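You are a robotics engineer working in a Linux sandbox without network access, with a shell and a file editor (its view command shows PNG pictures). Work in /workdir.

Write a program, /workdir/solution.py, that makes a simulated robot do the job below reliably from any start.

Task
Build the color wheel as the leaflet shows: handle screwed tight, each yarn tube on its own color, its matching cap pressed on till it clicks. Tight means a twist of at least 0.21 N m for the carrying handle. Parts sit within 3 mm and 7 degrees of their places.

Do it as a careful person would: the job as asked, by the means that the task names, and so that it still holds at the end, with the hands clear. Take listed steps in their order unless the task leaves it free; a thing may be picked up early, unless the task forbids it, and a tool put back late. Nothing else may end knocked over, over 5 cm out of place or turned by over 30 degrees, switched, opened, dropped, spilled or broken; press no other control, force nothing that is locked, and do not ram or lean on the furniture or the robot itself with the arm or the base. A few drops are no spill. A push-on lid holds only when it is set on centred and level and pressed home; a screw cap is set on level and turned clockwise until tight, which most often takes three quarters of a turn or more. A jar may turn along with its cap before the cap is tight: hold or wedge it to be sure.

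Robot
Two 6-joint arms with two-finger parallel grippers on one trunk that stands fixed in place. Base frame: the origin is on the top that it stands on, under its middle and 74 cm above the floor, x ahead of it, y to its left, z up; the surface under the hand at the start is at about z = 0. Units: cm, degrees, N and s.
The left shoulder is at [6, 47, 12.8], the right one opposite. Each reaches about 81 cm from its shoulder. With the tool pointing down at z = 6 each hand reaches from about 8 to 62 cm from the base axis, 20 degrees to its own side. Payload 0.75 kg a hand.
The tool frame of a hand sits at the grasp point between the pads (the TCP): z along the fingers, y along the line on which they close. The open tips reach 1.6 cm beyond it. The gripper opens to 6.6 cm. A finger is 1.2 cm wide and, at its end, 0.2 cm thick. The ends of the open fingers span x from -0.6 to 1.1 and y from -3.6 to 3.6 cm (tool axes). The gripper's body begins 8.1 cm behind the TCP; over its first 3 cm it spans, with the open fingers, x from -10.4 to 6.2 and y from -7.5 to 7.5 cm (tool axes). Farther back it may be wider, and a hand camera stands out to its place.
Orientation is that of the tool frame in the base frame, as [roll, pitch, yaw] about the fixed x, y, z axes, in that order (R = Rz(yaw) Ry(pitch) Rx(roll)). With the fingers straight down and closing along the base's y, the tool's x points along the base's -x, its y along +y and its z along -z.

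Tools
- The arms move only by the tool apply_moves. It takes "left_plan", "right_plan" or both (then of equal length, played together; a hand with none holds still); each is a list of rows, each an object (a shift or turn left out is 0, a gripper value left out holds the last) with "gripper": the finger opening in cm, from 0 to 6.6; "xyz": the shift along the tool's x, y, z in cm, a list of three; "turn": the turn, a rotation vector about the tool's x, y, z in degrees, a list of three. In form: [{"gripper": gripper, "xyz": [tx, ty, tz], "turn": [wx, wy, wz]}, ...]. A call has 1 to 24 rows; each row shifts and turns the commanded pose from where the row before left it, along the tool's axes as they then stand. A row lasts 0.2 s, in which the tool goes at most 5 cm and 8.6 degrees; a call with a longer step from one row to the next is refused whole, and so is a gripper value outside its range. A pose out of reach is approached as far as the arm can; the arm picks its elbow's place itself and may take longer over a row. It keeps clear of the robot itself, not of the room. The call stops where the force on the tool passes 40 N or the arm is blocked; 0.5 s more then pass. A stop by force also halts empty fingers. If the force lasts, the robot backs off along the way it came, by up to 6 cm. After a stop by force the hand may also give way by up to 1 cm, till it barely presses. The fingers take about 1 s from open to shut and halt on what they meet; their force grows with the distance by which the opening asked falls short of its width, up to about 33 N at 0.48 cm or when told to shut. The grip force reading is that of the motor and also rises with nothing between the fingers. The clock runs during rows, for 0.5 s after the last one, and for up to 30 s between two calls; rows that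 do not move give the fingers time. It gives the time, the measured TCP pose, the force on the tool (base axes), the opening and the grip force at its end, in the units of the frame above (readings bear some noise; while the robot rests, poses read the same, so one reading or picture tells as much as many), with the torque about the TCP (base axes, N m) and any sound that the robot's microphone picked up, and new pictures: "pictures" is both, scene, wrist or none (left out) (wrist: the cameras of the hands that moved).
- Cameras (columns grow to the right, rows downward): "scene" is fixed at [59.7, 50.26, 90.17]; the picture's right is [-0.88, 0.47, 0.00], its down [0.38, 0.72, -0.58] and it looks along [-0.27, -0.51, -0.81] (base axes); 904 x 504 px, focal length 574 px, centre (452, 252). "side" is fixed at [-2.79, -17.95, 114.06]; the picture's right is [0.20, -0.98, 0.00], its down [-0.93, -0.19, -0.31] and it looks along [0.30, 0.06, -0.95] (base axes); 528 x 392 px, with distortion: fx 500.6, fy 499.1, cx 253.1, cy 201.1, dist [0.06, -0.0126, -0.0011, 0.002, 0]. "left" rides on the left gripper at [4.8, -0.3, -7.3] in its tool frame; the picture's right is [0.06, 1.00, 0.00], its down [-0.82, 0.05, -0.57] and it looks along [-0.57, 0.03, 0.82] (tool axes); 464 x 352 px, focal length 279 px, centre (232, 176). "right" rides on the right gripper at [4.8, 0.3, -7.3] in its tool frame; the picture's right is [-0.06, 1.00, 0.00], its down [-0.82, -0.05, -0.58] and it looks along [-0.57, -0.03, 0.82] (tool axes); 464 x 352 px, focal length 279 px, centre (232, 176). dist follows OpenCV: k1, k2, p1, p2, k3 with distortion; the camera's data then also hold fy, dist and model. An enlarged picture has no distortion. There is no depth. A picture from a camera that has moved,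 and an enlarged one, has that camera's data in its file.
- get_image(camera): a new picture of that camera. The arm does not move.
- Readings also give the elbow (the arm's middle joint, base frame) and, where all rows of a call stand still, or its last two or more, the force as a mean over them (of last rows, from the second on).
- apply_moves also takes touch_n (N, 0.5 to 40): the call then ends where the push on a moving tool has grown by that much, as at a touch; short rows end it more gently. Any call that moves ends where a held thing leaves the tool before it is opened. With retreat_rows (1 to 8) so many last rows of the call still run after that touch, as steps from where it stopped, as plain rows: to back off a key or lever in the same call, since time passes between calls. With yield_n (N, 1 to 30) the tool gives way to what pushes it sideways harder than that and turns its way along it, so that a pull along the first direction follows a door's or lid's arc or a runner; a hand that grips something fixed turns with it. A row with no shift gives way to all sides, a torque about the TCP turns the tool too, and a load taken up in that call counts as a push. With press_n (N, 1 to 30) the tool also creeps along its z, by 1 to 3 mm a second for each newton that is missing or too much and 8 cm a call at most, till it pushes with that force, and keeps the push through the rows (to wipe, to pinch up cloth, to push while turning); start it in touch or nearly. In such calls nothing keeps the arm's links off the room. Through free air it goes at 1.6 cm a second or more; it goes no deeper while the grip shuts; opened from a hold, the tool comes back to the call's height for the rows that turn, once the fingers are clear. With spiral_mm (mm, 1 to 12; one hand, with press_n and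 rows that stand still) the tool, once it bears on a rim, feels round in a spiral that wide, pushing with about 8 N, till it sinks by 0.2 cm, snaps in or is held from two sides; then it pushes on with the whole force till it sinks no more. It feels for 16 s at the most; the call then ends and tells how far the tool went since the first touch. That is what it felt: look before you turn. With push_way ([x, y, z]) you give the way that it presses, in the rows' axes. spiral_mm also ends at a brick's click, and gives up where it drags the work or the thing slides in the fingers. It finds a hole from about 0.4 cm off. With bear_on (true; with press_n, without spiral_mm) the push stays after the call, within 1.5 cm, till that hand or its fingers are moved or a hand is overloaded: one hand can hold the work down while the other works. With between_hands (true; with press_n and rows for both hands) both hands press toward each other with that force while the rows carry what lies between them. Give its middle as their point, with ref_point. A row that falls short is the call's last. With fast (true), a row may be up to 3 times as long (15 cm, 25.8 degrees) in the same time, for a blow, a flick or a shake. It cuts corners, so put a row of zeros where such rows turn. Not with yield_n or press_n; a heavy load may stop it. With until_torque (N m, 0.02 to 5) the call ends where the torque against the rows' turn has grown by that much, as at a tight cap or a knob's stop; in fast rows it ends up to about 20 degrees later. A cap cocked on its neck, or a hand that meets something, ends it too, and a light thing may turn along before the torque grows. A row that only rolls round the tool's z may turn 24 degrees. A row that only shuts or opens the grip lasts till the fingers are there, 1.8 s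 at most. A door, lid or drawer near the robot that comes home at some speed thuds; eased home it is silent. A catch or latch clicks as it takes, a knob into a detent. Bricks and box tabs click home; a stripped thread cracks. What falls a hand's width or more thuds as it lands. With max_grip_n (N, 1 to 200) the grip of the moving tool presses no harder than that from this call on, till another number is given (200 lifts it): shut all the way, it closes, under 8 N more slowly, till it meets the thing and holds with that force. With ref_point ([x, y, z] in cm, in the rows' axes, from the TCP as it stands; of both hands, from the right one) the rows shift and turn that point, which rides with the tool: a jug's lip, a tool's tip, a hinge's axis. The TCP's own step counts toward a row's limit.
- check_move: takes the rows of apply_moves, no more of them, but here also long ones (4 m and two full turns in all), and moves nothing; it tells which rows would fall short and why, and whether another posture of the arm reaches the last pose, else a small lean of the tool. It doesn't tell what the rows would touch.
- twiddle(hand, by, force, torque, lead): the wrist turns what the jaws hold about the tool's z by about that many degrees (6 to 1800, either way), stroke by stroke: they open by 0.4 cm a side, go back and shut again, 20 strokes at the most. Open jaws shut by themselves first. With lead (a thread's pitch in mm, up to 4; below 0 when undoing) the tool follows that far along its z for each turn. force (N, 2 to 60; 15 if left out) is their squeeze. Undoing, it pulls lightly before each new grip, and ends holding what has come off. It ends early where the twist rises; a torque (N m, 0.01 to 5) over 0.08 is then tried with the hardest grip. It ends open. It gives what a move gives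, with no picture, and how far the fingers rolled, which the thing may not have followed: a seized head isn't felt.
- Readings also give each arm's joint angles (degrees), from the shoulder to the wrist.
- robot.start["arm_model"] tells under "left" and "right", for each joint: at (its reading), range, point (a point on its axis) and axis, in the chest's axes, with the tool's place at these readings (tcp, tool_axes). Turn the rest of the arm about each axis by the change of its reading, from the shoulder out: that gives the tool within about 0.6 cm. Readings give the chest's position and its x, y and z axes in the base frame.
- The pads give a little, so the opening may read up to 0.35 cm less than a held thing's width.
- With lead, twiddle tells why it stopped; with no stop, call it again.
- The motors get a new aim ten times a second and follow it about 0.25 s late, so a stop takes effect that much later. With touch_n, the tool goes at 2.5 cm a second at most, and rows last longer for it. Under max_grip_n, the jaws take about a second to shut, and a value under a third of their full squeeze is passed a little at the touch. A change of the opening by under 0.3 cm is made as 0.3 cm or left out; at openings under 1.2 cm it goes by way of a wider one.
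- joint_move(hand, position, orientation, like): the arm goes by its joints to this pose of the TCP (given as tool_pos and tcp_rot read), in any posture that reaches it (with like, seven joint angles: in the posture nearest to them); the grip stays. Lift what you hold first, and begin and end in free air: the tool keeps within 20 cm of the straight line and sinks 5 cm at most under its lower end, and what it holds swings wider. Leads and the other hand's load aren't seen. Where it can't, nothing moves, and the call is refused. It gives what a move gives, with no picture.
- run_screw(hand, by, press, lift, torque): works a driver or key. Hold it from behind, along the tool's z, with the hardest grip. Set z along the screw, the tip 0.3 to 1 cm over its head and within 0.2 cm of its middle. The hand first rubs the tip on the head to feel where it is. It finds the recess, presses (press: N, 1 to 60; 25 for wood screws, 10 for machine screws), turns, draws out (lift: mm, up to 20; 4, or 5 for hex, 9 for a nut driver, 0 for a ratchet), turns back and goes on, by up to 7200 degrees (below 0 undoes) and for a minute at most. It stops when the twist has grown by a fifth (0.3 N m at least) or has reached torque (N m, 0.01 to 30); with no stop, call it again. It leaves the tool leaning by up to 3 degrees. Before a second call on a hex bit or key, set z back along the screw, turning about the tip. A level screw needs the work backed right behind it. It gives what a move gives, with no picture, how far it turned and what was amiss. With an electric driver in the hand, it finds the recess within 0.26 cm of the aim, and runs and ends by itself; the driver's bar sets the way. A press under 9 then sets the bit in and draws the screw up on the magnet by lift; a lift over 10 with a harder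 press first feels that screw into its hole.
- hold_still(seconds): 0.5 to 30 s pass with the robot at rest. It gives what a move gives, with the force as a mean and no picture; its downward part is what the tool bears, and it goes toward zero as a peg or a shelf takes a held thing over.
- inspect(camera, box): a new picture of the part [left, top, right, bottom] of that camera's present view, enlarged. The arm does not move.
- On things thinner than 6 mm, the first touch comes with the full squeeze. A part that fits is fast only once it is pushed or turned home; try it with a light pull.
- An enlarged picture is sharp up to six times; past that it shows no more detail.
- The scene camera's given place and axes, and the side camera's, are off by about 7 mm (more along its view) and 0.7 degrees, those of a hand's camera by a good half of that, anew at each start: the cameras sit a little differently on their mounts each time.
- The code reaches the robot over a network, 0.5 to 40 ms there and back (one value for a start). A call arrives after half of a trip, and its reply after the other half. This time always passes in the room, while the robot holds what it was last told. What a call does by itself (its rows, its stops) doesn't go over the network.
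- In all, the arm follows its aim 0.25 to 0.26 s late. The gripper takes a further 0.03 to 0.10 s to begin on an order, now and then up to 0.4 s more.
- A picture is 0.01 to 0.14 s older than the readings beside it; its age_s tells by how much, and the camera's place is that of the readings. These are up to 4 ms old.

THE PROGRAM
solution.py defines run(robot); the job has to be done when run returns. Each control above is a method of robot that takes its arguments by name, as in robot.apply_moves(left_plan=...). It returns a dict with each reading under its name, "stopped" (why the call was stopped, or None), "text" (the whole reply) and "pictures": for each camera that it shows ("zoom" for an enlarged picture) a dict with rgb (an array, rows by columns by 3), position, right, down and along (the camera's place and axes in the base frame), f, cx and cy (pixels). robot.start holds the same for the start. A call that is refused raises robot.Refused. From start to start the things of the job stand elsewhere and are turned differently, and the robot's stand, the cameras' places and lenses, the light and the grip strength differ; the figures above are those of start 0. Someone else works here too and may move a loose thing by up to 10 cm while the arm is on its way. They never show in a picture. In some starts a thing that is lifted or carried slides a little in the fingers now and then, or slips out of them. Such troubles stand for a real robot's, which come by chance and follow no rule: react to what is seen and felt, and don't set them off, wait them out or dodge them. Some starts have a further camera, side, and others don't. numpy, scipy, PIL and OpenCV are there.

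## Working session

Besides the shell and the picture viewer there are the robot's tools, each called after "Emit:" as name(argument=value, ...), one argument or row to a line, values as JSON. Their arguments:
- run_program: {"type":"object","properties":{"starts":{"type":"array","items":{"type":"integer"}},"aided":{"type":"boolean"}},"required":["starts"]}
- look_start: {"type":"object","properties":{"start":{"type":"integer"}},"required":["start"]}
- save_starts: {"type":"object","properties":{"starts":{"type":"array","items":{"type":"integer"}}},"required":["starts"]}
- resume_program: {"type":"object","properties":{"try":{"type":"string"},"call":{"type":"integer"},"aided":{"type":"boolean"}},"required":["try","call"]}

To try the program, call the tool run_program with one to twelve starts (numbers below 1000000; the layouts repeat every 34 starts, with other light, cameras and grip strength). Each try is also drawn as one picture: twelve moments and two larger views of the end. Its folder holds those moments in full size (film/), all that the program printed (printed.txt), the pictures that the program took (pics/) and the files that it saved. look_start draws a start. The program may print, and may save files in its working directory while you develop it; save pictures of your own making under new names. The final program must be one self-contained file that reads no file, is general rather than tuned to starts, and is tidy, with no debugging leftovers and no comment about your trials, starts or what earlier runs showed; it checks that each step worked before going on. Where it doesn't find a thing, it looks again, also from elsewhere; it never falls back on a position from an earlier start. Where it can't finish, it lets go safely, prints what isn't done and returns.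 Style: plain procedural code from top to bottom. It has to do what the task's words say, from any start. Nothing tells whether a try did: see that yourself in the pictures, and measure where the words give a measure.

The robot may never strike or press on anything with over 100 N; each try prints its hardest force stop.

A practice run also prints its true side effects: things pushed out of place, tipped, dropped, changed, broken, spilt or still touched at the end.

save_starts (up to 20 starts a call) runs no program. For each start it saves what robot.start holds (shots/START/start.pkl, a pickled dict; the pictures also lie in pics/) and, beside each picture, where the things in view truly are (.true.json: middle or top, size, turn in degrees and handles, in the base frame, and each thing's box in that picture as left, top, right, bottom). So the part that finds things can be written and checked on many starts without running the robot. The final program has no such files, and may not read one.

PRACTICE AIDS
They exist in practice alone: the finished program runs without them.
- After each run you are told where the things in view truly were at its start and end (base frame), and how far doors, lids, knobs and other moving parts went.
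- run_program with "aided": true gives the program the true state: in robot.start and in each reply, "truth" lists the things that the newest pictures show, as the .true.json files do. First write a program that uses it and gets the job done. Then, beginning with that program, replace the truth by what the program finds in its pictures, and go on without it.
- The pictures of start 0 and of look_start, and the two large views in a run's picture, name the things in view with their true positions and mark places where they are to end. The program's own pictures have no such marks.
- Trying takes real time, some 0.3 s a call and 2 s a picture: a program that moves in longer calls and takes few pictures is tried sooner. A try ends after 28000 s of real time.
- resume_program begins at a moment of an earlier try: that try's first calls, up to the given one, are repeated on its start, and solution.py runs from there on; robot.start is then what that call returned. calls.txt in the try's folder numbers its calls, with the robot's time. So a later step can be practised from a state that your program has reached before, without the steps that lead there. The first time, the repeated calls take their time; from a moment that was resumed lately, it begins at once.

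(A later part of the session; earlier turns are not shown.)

```bash
cd /workdir; ls; ls src dev; wc -l src/*; cat src/68_check*
```

```text
dev
pics
runs
shots
solution.py
src
src_bak1
start0
view
dev:
__pycache__
build.py
c1.py
cal0.pkl
cal1.py
cal2.py
cal3.py
cal4.py
caps.pkl
cfg.json
common.py
ctx.sh
d1.py
e1.py
e2.py
e3.py
e30.py
e31.py
e32.py
e33.py
e4.py
ed.py
ends.pkl
f1.py
f2.py
fake.py
fr.py
g1.py
g2.py
g3.py
g4.py
g5.py
g6.py
g7.py
h_drop.py
j1.py
j2.py
kin0.py
l1.py
lg.sh
lib.py
m.py
m1.py
m2.py
p1.py
p2.py
pnp0.py
pv.py
r1.py
r2.py
r3.py
res.py
rr.py
s1.py
s2.py
s_a.txt
s_b.txt
sh.py
sh2.py
sol_keep.py
syn.py
t1.py
t2.py
t3.py
t40.py
t41.py
t42.py
t43.py
t44.py
t45.py
t46.py
t47.py
t48.py
t49.py
t50.py
t51.py
t52.py
t53.py
t54.py
t55.py
tail.py
v1.py
v2.pkl
v2.py
v3.py
v4.py
vis.py
w1.py
worlds.pkl
xp.py

src:
10_geom.py
20_motion.py
30_camera.py
40_wheel.py
50_parts.py
55_room.py
60_start.py
65_find.py
68_check.py
70_grasp.py
75_take.py
80_gauge.py
90_steps.py
   155 src/10_geom.py
   168 src/20_motion.py
   130 src/30_camera.py
   128 src/40_wheel.py
   204 src/50_parts.py
   192 src/55_room.py
   122 src/60_start.py
   279 src/65_find.py
   168 src/68_check.py
   190 src/70_grasp.py
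   103 src/75_take.py
   176 src/80_gauge.py
   329 src/90_steps.py
  2344 total


# ---------------------------------------------------------------- keeping track of things

def lose(part, last):
    part.p, part.last, part.done, part.fastened, part.shunned = None, at_height(last, 0), False, False, []


def loose_parts(world):
    return [part for part in obstacles(world) if part.kind in VISIBLE and not part.done]


def search(world):
    """Look for the lost parts, first round where they were last and then all over the table."""
    views = []
    for count, within in ((4, 10), (8, math.inf), (8, math.inf)):
        lost = [part for part in world.parts if part.p is None]
        if not lost:
            return
        for part in loose_parts(world):     # it may have been taken for the lost one of its color
            if any(part.color == other.color and norm(part.p - other.last) < within for other in lost):
                lose(part, part.p)
        views += survey(world, count, lost[0].last if within < math.inf else None, views)
        detect(world, [part for part in world.parts if part.p is None], views)
    for part in world.parts:
        part.false_leads = []


def refind_wheel(world):
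    """Find the wheel base anew, and move along what has been put on it."""
    views = survey(world, 4, at_height(world.wheel, 0))
    wheel, share = max((spot_wheel(view, world.wheel, 12) for view in views), key=lambda found: found[1])
    for reach in (8, 4, 2):
        sightings = [(view, sector_edges(view, wheel, reach)) for view in views]
        if share < 0.15 or sum(len(edges[0]) for _, edges in sightings) < 60:
            raise Trouble('the wheel base is not to be found')
        wheel = least_squares(lambda x: np.concatenate([edge_misses(view, x, edges) for view, edges in sightings]),
                              wheel, loss='cauchy', f_scale=reach / 4).x
    if norm((wheel - world.wheel)[:2]) > 0.4 or abs(wrap(wheel[2] - world.wheel[2])) > 2:
        turn = rot_z(wheel[2] - world.wheel[2])
        for thing in obstacles(world):
            if thing.done or thing.kind == 'wheel':
                thing.p, thing.axes = at_height(wheel, 0) + turn @ (thing.p - at_height(world.wheel, 0)), turn @ thing.axes
        world.wheel = wheel
    world.wheel_lost = False


def upright(part):
    return part.axes[2, 2] > math.cos(math.radians(7))


def likely_axes(world, part, fresh):
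    """Axes to start a part's fit from, the likeliest first, each with the tilt that it may be off by."""
    if part.kind == 'cap' and fresh and not (part.oriented and part.axes[2, 2] < 0.6):
        rest = resting_axes(world, part)
        tipped = [rot_z(angle) @ rot_y(25) for angle in range(0, 360, 90)] + ([part.axes] if part.axes[2, 2] < 0.8 else [])
        return [(rest, 0.2 if rest[2, 2] == 1 else 3), (np.eye(3), 0.2)] + [(axes, 8) for axes in tipped]
    return [(np.eye(3), 0.2) if part.kind != 'plate' and upright(part) else (part.axes, 3)]


def refit(world, part, views, shift=0.8):
    """Bring a loose part's pose up to date from close views; it is lost if they do not show it there."""
    others, trials, shares = neighbours(world, part), [], []
    reaches = [reach for reach in (1.4, 0.8, 0.4, 0.2, 0.1, 0.06) if reach < 2 * shift]
    for axes, tilt in likely_axes(world, part, shift > 0.5):
        trials.append(new_part(part.kind, part.color, part.p, axes))
        belief = near_pose(trials[-1], [shift, shift, 0.35 if part.kind == 'cap' else 0.25], tilt)
        shares.append(fit_pose(trials[-1], views, others, reaches, belief))
    best = trials[0 if shares[0] > max(shares) - 0.25 else np.argmax(shares)]
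    if presence(best, views, others) < (0.55 if shift > 0.5 else 0.35) or norm(best.p - part.p) > 3 * shift:
        part.false_leads.append(part.p)
        lose(part, part.p)
        raise Trouble(f'the {part.name} is not where it was')
    part.p, part.axes = best.p, best.axes


def refit_in_hand(world, arm):
    """Measure with the hand's own camera how its part sits between the fingers."""
    part = arm.held.part
    view = look(arm)
    p, axes = view.tool
    trial = new_part(part.kind, part.color, part.p, part.axes)
    near = near_pose(part, 0.5, 3)

    def belief(centre, turned):
        return [(centre - p) @ axes[:, 1] / 0.1, turned[:, 2] @ axes[:, 1] / 0.02, *near(centre, turned)]

    if fit_pose(trial, [view], (), belief=belief) > 0.45:
        arm.held = hold_between(p, axes, part, trial)
        update_pose(arm)
    return view


def hold_between(p, axes, part, pose):
    return Record(part=part, p=(pose.p - p) @ axes, axes=axes.T @ pose.axes, spoilt=False)


def watch_for_strays(world, view, around):
    """Notice loose parts that have come near a point, by patches of their color that nothing accounts for."""
    for color in COLORS:
        probe = new_part('cap', color)
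        free = unexplained(world, view, probe, 1.0)
        if world.plate.p is not None:
            cover(free, view, np.vstack(body_points(world.plate, 1.0)))
        _, _, stats, middles = cv2.connectedComponentsWithStats(material(view, probe) * free)
        for area, middle in zip(stats[1:, cv2.CC_STAT_AREA], middles[1:]):
            spot = on_level(view, middle, 2)
            if (area * (norm(spot - view.place) / view.f) ** 2 > 2 and norm((spot - around)[:2]) < 10
                    and all(gaps_to(thing, spot) > 1 for thing in world.fixtures if 'leaflet' in thing.kind)
                    and all(norm(spot - earlier) > 4 for earlier in world.strays)):
                world.strays.append(spot)
                for part in loose_parts(world):
                    if part.color == color:
                        lose(part, spot)
                raise Trouble(f'something {color} has come in the way')


def openness(view, tube, end):
    """How much one end of a tube looks like the open one, where the bare wall runs on far past the yarn."""
    eye = (view.place - tube.p) @ tube.axes

    def changes(points):
        steps = np.diff(sample(smoothed(view), project(view, tube.p + points @ tube.axes.T)).mean(-2), axis=0)
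        return steps - steps.mean(0)

    def past_yarn(lengths):
        return (end * (4.165 + lengths) - 0.185)[:, None] * UP

    half = math.degrees(math.acos(1.25 / math.hypot(eye[0], eye[1])))
    sides = circle(1, 0, heading(eye) + np.array([-half, half]))[0]
    across = np.arange(1.1, 1.42, 0.015)[:, None, None, None] * sides[:, None]
    near, far = (changes(across + past_yarn(np.linspace(*span, 12))) for span in ((-0.1, 0.2), (0.42, 0.68)))
    arc = circle(1.2, 0, heading(eye) + 180 * (eye[2] * end > 4.75) + np.arange(-60, 61, 5))[0]
    bottom = np.linalg.norm(changes(arc + past_yarn(np.arange(0.22, 0.52, 0.015))[:, None]), axis=-1).max()
    wall = np.clip((near * far).sum() / norm(near) ** 2, 0, 1) + min(norm(far) / norm(near), 1.2)
    return wall - 0.5 * math.log(bottom + 0.002)


def right_way_round(world, part, view):
    """The evidence in a close view that the part's top is the end taken for it; below 0 it is the other."""
    if part.kind == 'tube':
        return openness(view, part, 1) - openness(view, part, -1)
    trials = [Record(**vars(part)), flipped(part)]
    kept, turned = (fit_pose(trial, [view], neighbours(world, part), belief=near_pose(trial, 0.5, 8)) for trial in trials)
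    return 12 * (kept - turned)


def examine(world, part):
    """Tell the top of a lying part from its bottom, with as many close views as it takes."""
    arm = min(world.arms, key=lambda arm: norm(part.p - shoulder_of(arm)))
    evidence, places = 0.0, []

    def cost(place):
        return (4 * abs(unit(place - part.p) @ part.axes[:, 2]) + norm(place - part.p) / 20
                + sum(3 * math.exp(-norm(place - earlier) / 5) for earlier in places))

    while abs(evidence) < 1.8 and len(places) < 3:
        q = best_view(world, arm, part.p, (15, 18, 23), (5, 20, 40), cost)
        if q is None:
            raise Trouble(f'there is no good view of the {part.name}')
        travel(world, arm, q, OPEN)
        view = closeup(arm, part.p, 6)
        refit(world, part, [view])
        evidence += right_way_round(world, part, view)
        places.append(view.place)
    if evidence < 0:
        part.axes = flipped(part).axes
    part.oriented = True
```

```bash
cd /workdir; cat runs/037_start181/log.txt; ls runs/037_start181; cat dev/h_drop.py
```

```text
[752 0s] wheel [ 33.96 -10.72 -13.  ]
[755 909s] refit purple cap [26.82 21.74  1.66] up[-0.04 -0.15 57.3 ] h13.3 T[26.9, 21.6, 1.6] t0 sh0.96 d[-0.07  0.37  0.06]
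[757 911s] refit purple cap [26.82 21.58  1.79] up[ 0.   -0.12 57.3 ] h26.4 T[26.9, 21.6, 1.6] t0 sh0.96 d[ 0.01 -0.16  0.13]
[760 914s] grip right 0 -> 2.99
[761 916s] drop at 13 [ 20. -24.   0.] 130 [ 97.33  20.33 123.7  -55.77 106.08 -28.91]
[763 922s] heard: thud
[763 922s] grip right 6.6 -> 6.6
[772 932s] detect 0.1s 
    purple cap [ 10.63 -18.86   1.91] up[-51.3   25.46   1.92] h63.5 T[10.9, -18.8, 1.6] t90
[775 935s] purple cap [ 10.63 -18.86   1.91] up[-51.3   25.46   1.92] h63.5 T[10.9, -18.8, 1.6] t90
[778 936s] purple cap [ 10.63 -18.86   1.91] up[-51.3   25.46   1.92] h63.5 T[10.9, -18.8, 1.6] t90
[781 938s] purple cap [ 10.63 -18.86   1.91] up[-51.3   25.46   1.92] h63.5 T[10.9, -18.8, 1.6] t90
[784 940s] purple cap [ 10.63 -18.86   1.91] up[-51.3   25.46   1.92] h63.5 T[10.9, -18.8, 1.6] t90
[787 943s] purple cap [ 10.63 -18.86   1.91] up[-51.3   25.46   1.92] h63.5 T[10.9, -18.8, 1.6] t90
[790 945s] purple cap [ 10.63 -18.86   1.91] up[-51.3   25.46   1.92] h63.5 T[10.9, -18.8, 1.6] t90
[792 949s] refit blue cap [20.46 25.08  1.34] up[ 0.14  0.09 57.3 ] h-11.0 T[20.7, 25.3, 1.6] t0 sh0.96 d[-0.08 -0.27 -0.4 ]
[794 951s] refit blue cap [20.5  25.06  1.42] up[ 0.15  0.06 57.3 ] h-4.7 T[20.7, 25.3, 1.6] t0 sh0.96 d[ 0.03 -0.02  0.08]
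[797 954s] grip left 0 -> 2.96
[798 955s] drop at 13 [20.  2.  0.] 130 [-96.97  21.3  121.54 105.41  71.5   35.59]
[800 962s] heard: thud
[800 962s] grip left 6.6 -> 6.6
[810 978s] detect 0.1s 
    blue cap [9.87 9.97 0.99] up[ 0.   0.  57.3] h0.0 T[10.1, 10.0, 0.8] t0
[813 980s] blue cap [9.87 9.97 0.99] up[ 0.   0.  57.3] h0.0 T[10.1, 10.0, 0.8] t0
[816 982s] blue cap [9.87 9.97 0.99] up[ 0.   0.  57.3] h0.0 T[10.1, 10.0, 0.8] t0
[819 984s] blue cap [9.87 9.97 0.99] up[ 0.   0.  57.3] h0.0 T[10.1, 10.0, 0.8] t0
[822 987s] blue cap [9.87 9.97 0.99] up[ 0.   0.  57.3] h0.0 T[10.1, 10.0, 0.8] t0
[825 989s] blue cap [9.87 9.97 0.99] up[ 0.   0.  57.3] h0.0 T[10.1, 10.0, 0.8] t0
[828 991s] blue cap [9.87 9.97 0.99] up[ 0.   0.  57.3] h0.0 T[10.1, 10.0, 0.8] t0
[830 993s] refit green cap [22.17 34.38  1.21] up[-0.79 26.32 50.89] h28.2 T[22.0, 34.5, 1.4] t28 sh0.95 d[ 0.06  0.03 -0.17]
[832 994s] refit green cap [22.17 34.37  1.1 ] up[-0.38 26.47 50.82] h20.5 T[22.0, 34.5, 1.4] t28 sh0.74 d[-0.   -0.01 -0.11]
[835 998s] grip left 0 -> 2.98
[836 999s] drop at 3 [ 20. -24.   0.] 92 [-83.75  58.27  43.62  29.17  37.37 -40.55]
[838 1006s] grip left 6.6 -> 6.56
[848 1022s] detect 0.2s 
    green cap [ 19.61 -24.07   1.86] up[-25.17  51.48  -0.23] h25.8 T[19.9, -23.9, 1.6] t90
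[851 1024s] green cap [ 19.61 -24.07   1.86] up[-25.17  51.48  -0.23] h25.8 T[19.9, -23.9, 1.6] t90
[854 1026s] green cap [ 19.61 -24.07   1.86] up[-25.17  51.48  -0.23] h25.8 T[19.9, -23.9, 1.6] t90
[857 1028s] green cap [ 19.61 -24.07   1.86] up[-25.17  51.48  -0.23] h25.8 T[19.9, -23.9, 1.6] t90
[860 1030s] green cap [ 19.61 -24.07   1.86] up[-25.17  51.48  -0.23] h25.8 T[19.9, -23.9, 1.6] t90
[863 1033s] green cap [ 19.61 -24.07   1.86] up[-25.17  51.48  -0.23] h25.8 T[19.9, -23.9, 1.6] t90
[866 1036s] green cap [ 19.61 -24.07   1.86] up[-25.17  51.48  -0.23] h25.8 T[19.9, -23.9, 1.6] t90
[867 1038s] PRINT Not done: purple cap, blue cap, green cap.
[867 1038s] END cpu 11.090818433
0755_refit.pkl
0757_refit.pkl
0775_cap.pkl
0778_cap.pkl
0781_cap.pkl
0784_cap.pkl
0787_cap.pkl
0790_cap.pkl
0792_refit.pkl
0794_refit.pkl
0813_cap.pkl
0816_cap.pkl
0819_cap.pkl
0822_cap.pkl
0825_cap.pkl
0828_cap.pkl
0830_refit.pkl
0832_refit.pkl
0851_cap.pkl
0854_cap.pkl
0857_cap.pkl
0860_cap.pkl
0863_cap.pkl
0866_cap.pkl
calls.txt
film
film.png
log.txt
pics
printed.txt
solution.py
def drop_posture(world,arm,part,tilts):
    spots,room=free_spots(world,part,2)
    spots=spots[(room>3.5)&(spots[:,0]>19)][::2]
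    for tilt in tilts:
        spins=[sp for sp in range(0,360,5) if abs((rot_y(tilt)@rot_z(sp)@arm.held.axes.T)[2,1])<0.05]
        for z in (3,4.5,6,8,10,13):
            for spot in spots:
                for turn in range(0,360,30):
                    for spin in spins:
                        tcp,tool=tool_for(arm.held,spot+z*UP,rot_z(turn)@rot_y(tilt)@rot_z(spin))
                        q=joints_for(arm,tcp,tool)
                        if comfortable(q) and clearance(world,arm,[q],hand_balls(5),[part])[0]>0.6: log('drop at',z,spot,tilt,q); return q,spot
def build(world):
    get_bearings(world)
    caps=[p for p in world.parts if p.kind=='cap' and not p.done]
    for part,tilts in zip(caps,((130,115,100),(130,115,100),(92,))):
        if part.axes[2,2]<0.5: part.axes=np.eye(3); part.p[2]=1.6
        part.oriented=False
        for _ in range(3):
            takes=sorted([s for s in taking_stances(world,part) if 25<lean_of(s.hold)<50],key=lambda s:-round(lean_of(s.hold)))
            if take(world,takes[0]): break
        arm=takes[0].arm
        best,spot=drop_posture(world,arm,part,tilts)
        travel(world,arm,best); let_go(arm); lose(part,spot); search(world)
        if part.p is None: continue
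        places=[]; arm=min(world.arms,key=lambda a:norm(shoulder_of(a)-part.p))
        for tilts in ((5,),(20,),(40,),(40,),(55,),(55,)):
            q=best_view(world,arm,part.p,(15,18,23),tilts,lambda pl: norm(pl-part.p)/20+sum(3*math.exp(-norm(pl-e)/8) for e in places))
            if q is None: continue
            travel(world,arm,q,OPEN); v=closeup(arm,part.p,6); places.append(v.place); v2=look(arm)
            dump('cap',world=snapshot(world),part=part.name,views=[bare(v),bare(v2)],truth=ST.truth); log(ps(part))
```

```bash
cd /workdir; cat src/10_geom.py src/20_motion.py src/30_camera.py
```

```text
import itertools
import math
import re
from types import SimpleNamespace as Record

import cv2
import numpy as np
from scipy.optimize import least_squares
from scipy.signal import fftconvolve
from scipy.spatial.distance import cdist
from scipy.spatial.transform import Rotation

# ---------------------------------------------------------------- the robot (cm, degrees)

SHOULDER = {'left': np.array([6, 47, 12.8]), 'right': np.array([6, -47, 12.8])}
JOINT_SIGN = {'left': np.array([-1, 1, 1, -1, 1, -1.]), 'right': np.ones(6)}
UPPER_ARM, FOREARM, HAND, ELBOW_BEND = 30.585, 30.0, 19.972, 11.227
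JOINT_LOW = np.array([-175, -104, 2, -175, -105, -175.])
JOINT_HIGH = np.array([175, 70, 178, 175, 126, 175.])
PARKED = np.array([0, -35, 100, 0, 100, 0.])
OPEN = 6.6
UP = np.array([0, 0, 1.])


class Trouble(Exception):
    """A step went wrong in a way that a fresh attempt may mend."""


# ---------------------------------------------------------------- geometry

def rot_y(angle):
    c, s = math.cos(math.radians(angle)), math.sin(math.radians(angle))
    return np.array([[c, 0, s], [0, 1, 0], [-s, 0, c]])


def rot_z(angle):
    c, s = math.cos(math.radians(angle)), math.sin(math.radians(angle))
    return np.array([[c, -s, 0], [s, c, 0], [0, 0, 1]])


def turn_matrix(vector):
    return cv2.Rodrigues(np.radians(np.asarray(vector, float)))[0]


def turn_vector(matrix):
    return Rotation.from_matrix(matrix).as_rotvec(degrees=True)


def wrap(angle, period=360):
    return (angle + period / 2) % period - period / 2


def norm(v):
    return float(np.linalg.norm(v))


def unit(v):
    return v / np.maximum(np.linalg.norm(v, axis=-1, keepdims=True), 1e-9)


def heading(v):
    return math.degrees(math.atan2(v[1], v[0]))


def direction(angle):
    return rot_z(angle)[:, 0]


def angle_between(a, b):
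    return math.degrees(math.acos(np.clip(unit(a) @ unit(b), -1, 1)))


def turn_onto(a, b):
    """The shortest rotation that takes direction a to direction b."""
    axis = np.cross(a, b)
    if norm(axis) < 1e-9:
        axis = np.cross(a, [0.3, 0.8, 0.5])
    return turn_matrix(unit(axis) * angle_between(a, b))


def at_height(point, z):
    return np.array([point[0], point[1], z], float)


# ---------------------------------------------------------------- kinematics

def skeleton(q):
    """Elbow, wrist, TCP (from the shoulder) and tool axes at joint angles q."""
    waist = rot_z(q[0])
    elbow = UPPER_ARM * waist @ rot_y(q[1] + ELBOW_BEND)[:, 2]
    fore = waist @ rot_y(q[1] + q[2])
    wrist = elbow + FOREARM * fore[:, 2]
    axes = fore @ rot_z(q[3]) @ rot_y(q[4]) @ rot_z(q[5])
    return elbow, wrist, wrist + HAND * axes[:, 2], axes


def forward(shoulder, q):
    _, _, tcp, axes = skeleton(q)
    return shoulder + tcp, axes


def inverse(shoulder, p, axes, near=None):
    """Joint angles for a tool pose, or None; the wrist bends downward unless near says otherwise."""
    w = p - HAND * axes[:, 2] - shoulder
    d = norm(w)
    if not 8 < d < UPPER_ARM + FOREARM - 0.01:
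        return None
    line = math.degrees(math.atan2(math.hypot(w[0], w[1]), w[2]))
    upper = line - math.degrees(math.acos((UPPER_ARM ** 2 + d * d - FOREARM ** 2) / (2 * UPPER_ARM * d)))
    fore = line + math.degrees(math.acos((FOREARM ** 2 + d * d - UPPER_ARM ** 2) / (2 * FOREARM * d)))
    m = (rot_z(heading(w)) @ rot_y(fore)).T @ axes
    q = np.array([heading(w), upper - ELBOW_BEND, fore - upper + ELBOW_BEND, heading(m[:, 2]),
                  math.degrees(math.acos(min(1, max(-1, m[2, 2])))), heading([-m[2, 0], m[2, 1]])])
    if near is None:
        return q
    flipped = np.array([*q[:3], q[3] + 180, -q[4], q[5] + 180])
    q, flipped = near + wrap(q - near), near + wrap(flipped - near)
    return q if np.abs(q - near).sum() <= np.abs(flipped - near).sum() else flipped


def comfortable(q, margin=6):
    """Whether a posture keeps away from the joint limits and from a straight elbow or wrist."""
    return (q is not None and bool(np.all(q > JOINT_LOW + margin) and np.all(q < JOINT_HIGH - margin))
            and q[2] > 21 + 2.5 * margin and abs(q[3]) < 116 - margin
            and 12 + margin < q[4] < 126 - margin + 22 * min(0, math.cos(math.radians(q[5]))))


def strain(q):
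    """How awkward a posture is, from 0 to a few units."""
    return (q[3] / 90) ** 2 + (q[5] / 160) ** 4 + max(0, (55 - q[2]) / 20) ** 2 + max(0, (40 - q[4]) / 20) ** 2


def tool_down(yaw, lean=0.0):
    """Tool axes with the camera toward the heading yaw; a lean tips the hand's body that way too."""
    return rot_z(yaw) @ rot_y(lean) @ np.diag([1., -1, -1])


def push_torques(q):
    """What each joint has to exert (N m) for the TCP to push straight down with 1 N."""
    height = forward(0, q)[0][2]
    return np.array([height - forward(0, q + turn)[0][2] for turn in np.eye(6)]) / math.radians(1) / 100


def weight_torques(q):
    """What the arm's own weight loads each joint with (N m)."""
    elbow, wrist, _, axes = skeleton(q)
    side = rot_z(q[0])[:, 1]
    fore = (wrist - elbow) / FOREARM
    hinge = axes @ rot_z(-q[5])[:, 1]
    moment = 0.35 * 3 * axes[:, 2] + 0.6 * (11 * axes[:, 2] - 2.5 * axes[:, 0])
    about_elbow = moment + 1.41 * FOREARM * fore
    about_shoulder = about_elbow + 2.24 * elbow
    pull = [0.0981 * np.array([-m[1], m[0], 0]) for m in (about_shoulder, about_elbow, moment)]
    return np.array([0, pull[0] @ side, pull[1] @ side, pull[2] @ fore, pull[2] @ hinge, 0])


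# ---------------------------------------------------------------- moving an arm
#
# An arm's record holds its motor readings (motors), the pose last commanded (aim) and its
# calibration (error); q, p and axes are the true joint angles and tool pose that follow.

ERROR_SPREAD = np.array([1.0, 1.0, 1.0, 2.0, 2.0, 2.0,      # joint zeros
                         0.25, 0.25, 0.15,                  # shoulder
                         0.4, 0.4, 0.4, 0.35, 0.35, 0.2,    # camera place and turn
                         0.01])                             # focal length
SLACK = np.array([0.07, 0.2, 0.3, 0.15, 0.3, 0.4])          # smaller setbacks don't reverse a joint
SOFTNESS = np.array([0, 0.135, 0.15, 0.8, 0.2, 0])          # degrees that a joint gives for each N m


def new_arm(robot, name):
    arm = Record(robot=robot, name=name, error=np.zeros(len(ERROR_SPREAD)), side=np.ones(6),
                 band=np.array([0.22, 0.15, 0.45, 0.15, 0.13, 0.28]), balance=np.ones(3), held=None, other=None,
                 stance=None, clicks=0, first_picture=robot.start['pictures'][name])
    take_readings(arm, robot.start)
    arm.aim = arm.motors - sag(arm.motors)
    return arm


def shoulder_of(arm):
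    return SHOULDER[arm.name] + arm.error[6:9]


def joints_for(arm, p, axes, near=None):
    return inverse(shoulder_of(arm), p, axes, near)


def pose_at(arm, q):
    return forward(shoulder_of(arm), q)


def take_readings(arm, reply):
    key = arm.name + '_'
    joints = np.delete(np.array(reply[key + 'joint angles'], float), 2) * JOINT_SIGN[arm.name]
    axes = Rotation.from_euler('xyz', reply[key + 'tcp_rot'], degrees=True).as_matrix()
    finer = inverse(SHOULDER[arm.name], np.array(reply[key + 'tool_pos']), axes, joints)
    arm.motors = finer if finer is not None and np.abs(finer - joints).max() < 1 else joints
    arm.width = reply[key + 'gripper_width']
    arm.force = np.array(reply.get(key + 'mean force', reply[key + 'contact_force']), float)
    arm.torque = np.array(reply[key + 'wrist_torque'], float)
    update_pose(arm)


def update_pose(arm):
    arm.q = arm.motors + arm.error[:6]
    arm.p, arm.axes = pose_at(arm, arm.q)
    if arm.held:
        arm.held.part.p, arm.held.part.axes = arm.p + arm.axes @ arm.held.p, arm.axes @ arm.held.axes


def sag(q):
    return weight_torques(q) * SOFTNESS


def resting_aim(arm, q):
    """The aim under which the joints rest at q, given their weight and the way they last turned."""
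    band = arm.band + np.abs(weight_torques(q)) * [0, 0.075, 0, 0, 0, 0]
    return q - sag(q) + arm.side * band


def play(arm, rows, **options):
    try:
        reply = arm.robot.apply_moves(**{arm.name + '_plan': rows}, **options)
    except arm.robot.Refused as refusal:
        raise Trouble(f'a move of the {arm.name} arm was refused: {refusal}') from None
    take_readings(arm, reply)
    take_readings(arm.other, reply)
    arm.clicks += len(re.findall('heard.*(snap|click)', reply['text']))
    return reply


def rows_to(arm, aims):
    """Rows that lead the commanded pose through these motor angles."""
    rows = []
    p, axes = forward(0, arm.aim)
    for aim in aims:
        p1, axes1 = forward(0, aim)
        rows.append({'xyz': (axes.T @ (p1 - p)).tolist(), 'turn': turn_vector(axes.T @ axes1).tolist()})
        p, axes = p1, axes1
    return rows


def aims_for(arm, goals):
    """Motor aims that bring the joints through these angles."""
    aims, farthest = [], arm.motors
    for goal in goals:
        arm.side = np.where((goal - farthest) * arm.side < -SLACK, -arm.side, arm.side)
        farthest = np.where((goal - farthest) * arm.side > 0, goal, farthest)
        aims.append(resting_aim(arm, goal))
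    return aims


def pace(path, step, turn):
    """Points along a joint path, at most step cm and turn degrees apart and closer at both ends."""
    poses = [forward(0, q) for q in path]
    cost = [max(norm(b[0] - a[0]) / step, norm(turn_vector(a[1].T @ b[1])) / turn, 1e-6)
            for a, b in zip(poses, poses[1:])]
    along = np.concatenate([[0], np.cumsum(cost)])
    if along[-1] <= 0.4:
        return [path[-1]]
    count = max(2, math.ceil(along[-1] + 1.1))
    weights = np.ones(count)
    weights[0], weights[-1] = 0.55, 0.35
    marks = np.cumsum(weights) / weights.sum() * along[-1]
    path = np.array(path)
    return list(np.stack([np.interp(marks, along, path[:, j]) for j in range(6)], 1))


def too_long(rows, times=1):
    return any(norm(row['xyz']) > 4.9 * times or norm(row['turn']) > 8.4 * times for row in rows)


def follow(arm, path, step=3.0, turn=6.0, grip=None, rest=0, free=True, **options):
    """Run along a path of true joint angles; a move through free air also teaches where the aim lies."""
    goals = [q - arm.error[:6] for q in pace([arm.q] + list(path), step, turn)]
    former_side = arm.side
    aims = aims_for(arm, goals)
    while too_long(rows_to(arm, aims), 1 if options else 3):
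        aims = [aim for before, after in zip([arm.aim] + aims, aims) for aim in ((before + after) / 2, after)]
    aims += [aims[-1]] * rest
    for first in range(0, len(aims), 24):
        rows = rows_to(arm, aims[first:first + 24])
        if grip is not None and first == 0:
            rows[0]['gripper'] = grip
        reply = play(arm, rows, **options, **({'fast': True} if too_long(rows) else {}))
        if reply['stopped']:
            arm.aim = arm.motors - sag(arm.motors)
            if 'until_torque' in options:
                return reply
            raise Trouble(f'the {arm.name} arm was stopped: {reply["stopped"]}')
        arm.aim = aims[first + len(rows) - 1]
    if free:
        beyond = arm.motors - goals[-1]
        arm.band = np.clip(arm.band - 0.1 * (arm.side != former_side) * np.clip(beyond * arm.side, -0.4, 0.4), 0, 1)
        arm.aim = arm.aim + beyond - 0.35 * np.clip(beyond, -0.4, 0.4)
    return reply


def straight_path(arm, p, axes, start=None):
    """Joint angles along the straight line to a pose, or None where it leaves the arm's reach."""
    q = arm.q if start is None else start
    p0, axes0 = pose_at(arm, q)
    turn = turn_vector(axes0.T @ axes)
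    count = max(1, math.ceil(norm(p - p0) / 1.5), math.ceil(norm(turn) / 6))
    path = []
    for t in np.arange(1, count + 1) / count:
        q = joints_for(arm, p0 + t * (p - p0), axes0 @ turn_matrix(t * turn), q)
        if q is None or np.any(q < JOINT_LOW + 2) or np.any(q > JOINT_HIGH - 2):
            return None
        path.append(q)
    return path


def glide(arm, p, axes=None, **options):
    path = straight_path(arm, p, arm.axes if axes is None else axes)
    if path is None:
        raise Trouble(f'the {arm.name} arm does not reach {np.round(p, 1)}')
    return follow(arm, path, **options)


def set_grip(arm, width, force=None):
    options = {} if force is None else {'max_grip_n': force}
    return play(arm, [{'gripper': width}], **options)


# ---------------------------------------------------------------- pictures

COLORS = ('red', 'orange', 'yellow', 'green', 'blue', 'purple')    # clockwise round the wheel
TUBE_ORDER = ('red', 'orange', 'yellow', 'purple', 'blue', 'green')
HUES = np.array([357, 22, 48, 131, 224, 274.])
HUE_WIDTHS = np.array([15, 12, 12, 40, 26, 28.])
CAMERA_PLACE = {'left': np.array([4.75, -0.285, -7.25]), 'right': np.array([4.75, 0.285, -7.25])}
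CAMERA_AXES = {'left': rot_z(176.55) @ rot_y(35.1) @ rot_z(-90), 'right': rot_z(-176.55) @ rot_y(35.1) @ rot_z(-90)}


def as_view(picture):
    axes = np.stack([picture['right'], picture['down'], picture['along']], 1)
    return Record(rgb=picture['rgb'], place=np.array(picture['position'], float), axes=axes, f=picture['f'],
                  centre=np.array([picture['cx'], picture['cy']]), hand=None, balance=np.ones(3),
                  hsv=None, smooth=None, labels=None, free=None, likeness={})


def hand_camera(name, error, q):
    """Place and axes of a hand's camera at the true joint angles q."""
    p, axes = forward(SHOULDER[name] + error[6:9], q)
    return p + axes @ (CAMERA_PLACE[name] + error[9:12]), axes @ turn_matrix(error[12:15]) @ CAMERA_AXES[name]


def apply_calibration(view, error):
    q = view.motors + error[:6]
    view.place, view.axes = hand_camera(view.hand, error, q)
    view.tool = forward(SHOULDER[view.hand] + error[6:9], q)
    view.f = view.given_f * (1 + error[15])


def hand_view(arm, picture):
    view = as_view(picture)
    axes = Rotation.from_matrix(view.axes @ CAMERA_AXES[arm.name].T).as_matrix()
    motors = inverse(SHOULDER[arm.name], view.place - axes @ CAMERA_PLACE[arm.name], axes, arm.motors)
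    view.motors = arm.motors if motors is None else motors
    view.hand, view.given_f, view.width, view.balance = arm.name, view.f, arm.width, arm.balance
    apply_calibration(view, arm.error)
    return view


def look(arm):
    return hand_view(arm, arm.robot.get_image(camera=arm.name)['pictures'][arm.name])


def project(view, points):
    local = (np.asarray(points, float) - view.place) @ view.axes
    return view.centre + view.f * local[..., :2] / np.maximum(local[..., 2:], 0.5)


def rays(view, pixels):
    flat = (np.asarray(pixels, float) - view.centre) / view.f
    return unit(np.concatenate([flat, np.ones_like(flat[..., :1])], -1) @ view.axes.T)


def on_level(view, pixels, z):
    d = rays(view, pixels)
    return view.place + d * (z - view.place[2]) / np.minimum(d[..., 2:], -0.02)


def in_picture(view, pixels, border=2):
    return np.all((pixels > border) & (pixels < np.array(view.rgb.shape[1::-1]) - border), -1)


def sample(image, pixels, nearest=False, outside=None):
    grid = np.clip(pixels - 0.5, -1e4, 1e4).astype(np.float32).reshape(len(pixels), -1, 2)
    border = {'borderMode': cv2.BORDER_REPLICATE} if outside is None else {'borderValue': outside}
    values = cv2.remap(image, grid, None, cv2.INTER_NEAREST if nearest else cv2.INTER_LINEAR, **border)
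    return values.reshape(pixels.shape[:-1] + image.shape[2:])


def level_grid(centre, half, cell, z):
    """Points of a level square; rows run along x and columns along y."""
    steps = np.arange(-round(half / cell), round(half / cell) + 1) * cell
    x, y = np.meshgrid(centre[0] + steps, centre[1] + steps, indexing='ij')
    return np.stack([x, y, np.full(x.shape, float(z))], -1)


def hsv_of(view):
    if view.hsv is None:
        view.hsv = cv2.cvtColor((view.rgb * view.balance / 255).astype(np.float32), cv2.COLOR_RGB2HSV)
    return view.hsv


def white_balance(views):
    """Factors for red, green and blue that make the nearly grey pixels of these views grey."""
    pixels = np.concatenate([view.rgb[::4, ::4].reshape(-1, 3) for view in views]).astype(float)
    grey = pixels[(pixels.min(1) > 0.72 * pixels.max(1)) & (pixels.min(1) > 90) & (pixels.max(1) < 250)]
    return np.median(grey.mean(1, keepdims=True) / grey, 0) * [0.99, 1, 1.01]


def smoothed(view):
    if view.smooth is None:
        view.smooth = cv2.GaussianBlur(np.sqrt(view.rgb.astype(np.float32) / 255), (0, 0), 0.7) * 1.5
    return view.smooth


def color_labels(view):
    """For each pixel the number of the wheel color that it shows, or -1."""
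    if view.labels is None:
        hsv = hsv_of(view)
        table = np.abs(wrap(np.arange(361)[:, None] - HUES)).argmin(1).astype(np.int16)
        view.labels = table[hsv[..., 0].astype(int)]
        view.labels[(hsv[..., 1] < 0.36) | (hsv[..., 2] < 0.15)] = -1
    return view.labels


def image_normals(view, points, tangents, outward):
    """Pixels of edge points and the unit normals of the edges there, on the outward side."""
    pixels = project(view, points)
    t = unit(project(view, points + 0.01 * tangents) - pixels)
    normals = np.stack([t[:, 1], -t[:, 0]], 1)
    side = ((project(view, points + 0.01 * outward) - pixels) * normals).sum(1)
    return pixels, normals * np.where(side < 0, -1, 1)[:, None]


def strongest_rise(image, pixels, normals, reach):
    """Where the image rises most along each normal, and by how much per pixel."""
    steps = np.arange(-reach - 1, reach + 1.01, 0.5)
    profile = sample(image, pixels[:, None] + steps[None, :, None] * normals[:, None])
    rise = profile[:, 2:] - profile[:, :-2]
    best = rise[:, 1:-1].argmax(1) + 1
    before, peak, after = (rise[np.arange(len(pixels)), best + k] for k in (-1, 0, 1))
    shift = np.clip(0.5 * (before - after) / np.minimum(before - 2 * peak + after, -1e-6), -1, 1)
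    return pixels + (steps[1:-1][best] + 0.5 * shift)[:, None] * normals, peak


def moved_view(view, change):
    return Record(**{**vars(view), 'place': view.place + change[:3], 'axes': turn_matrix(change[3:]) @ view.axes})
```

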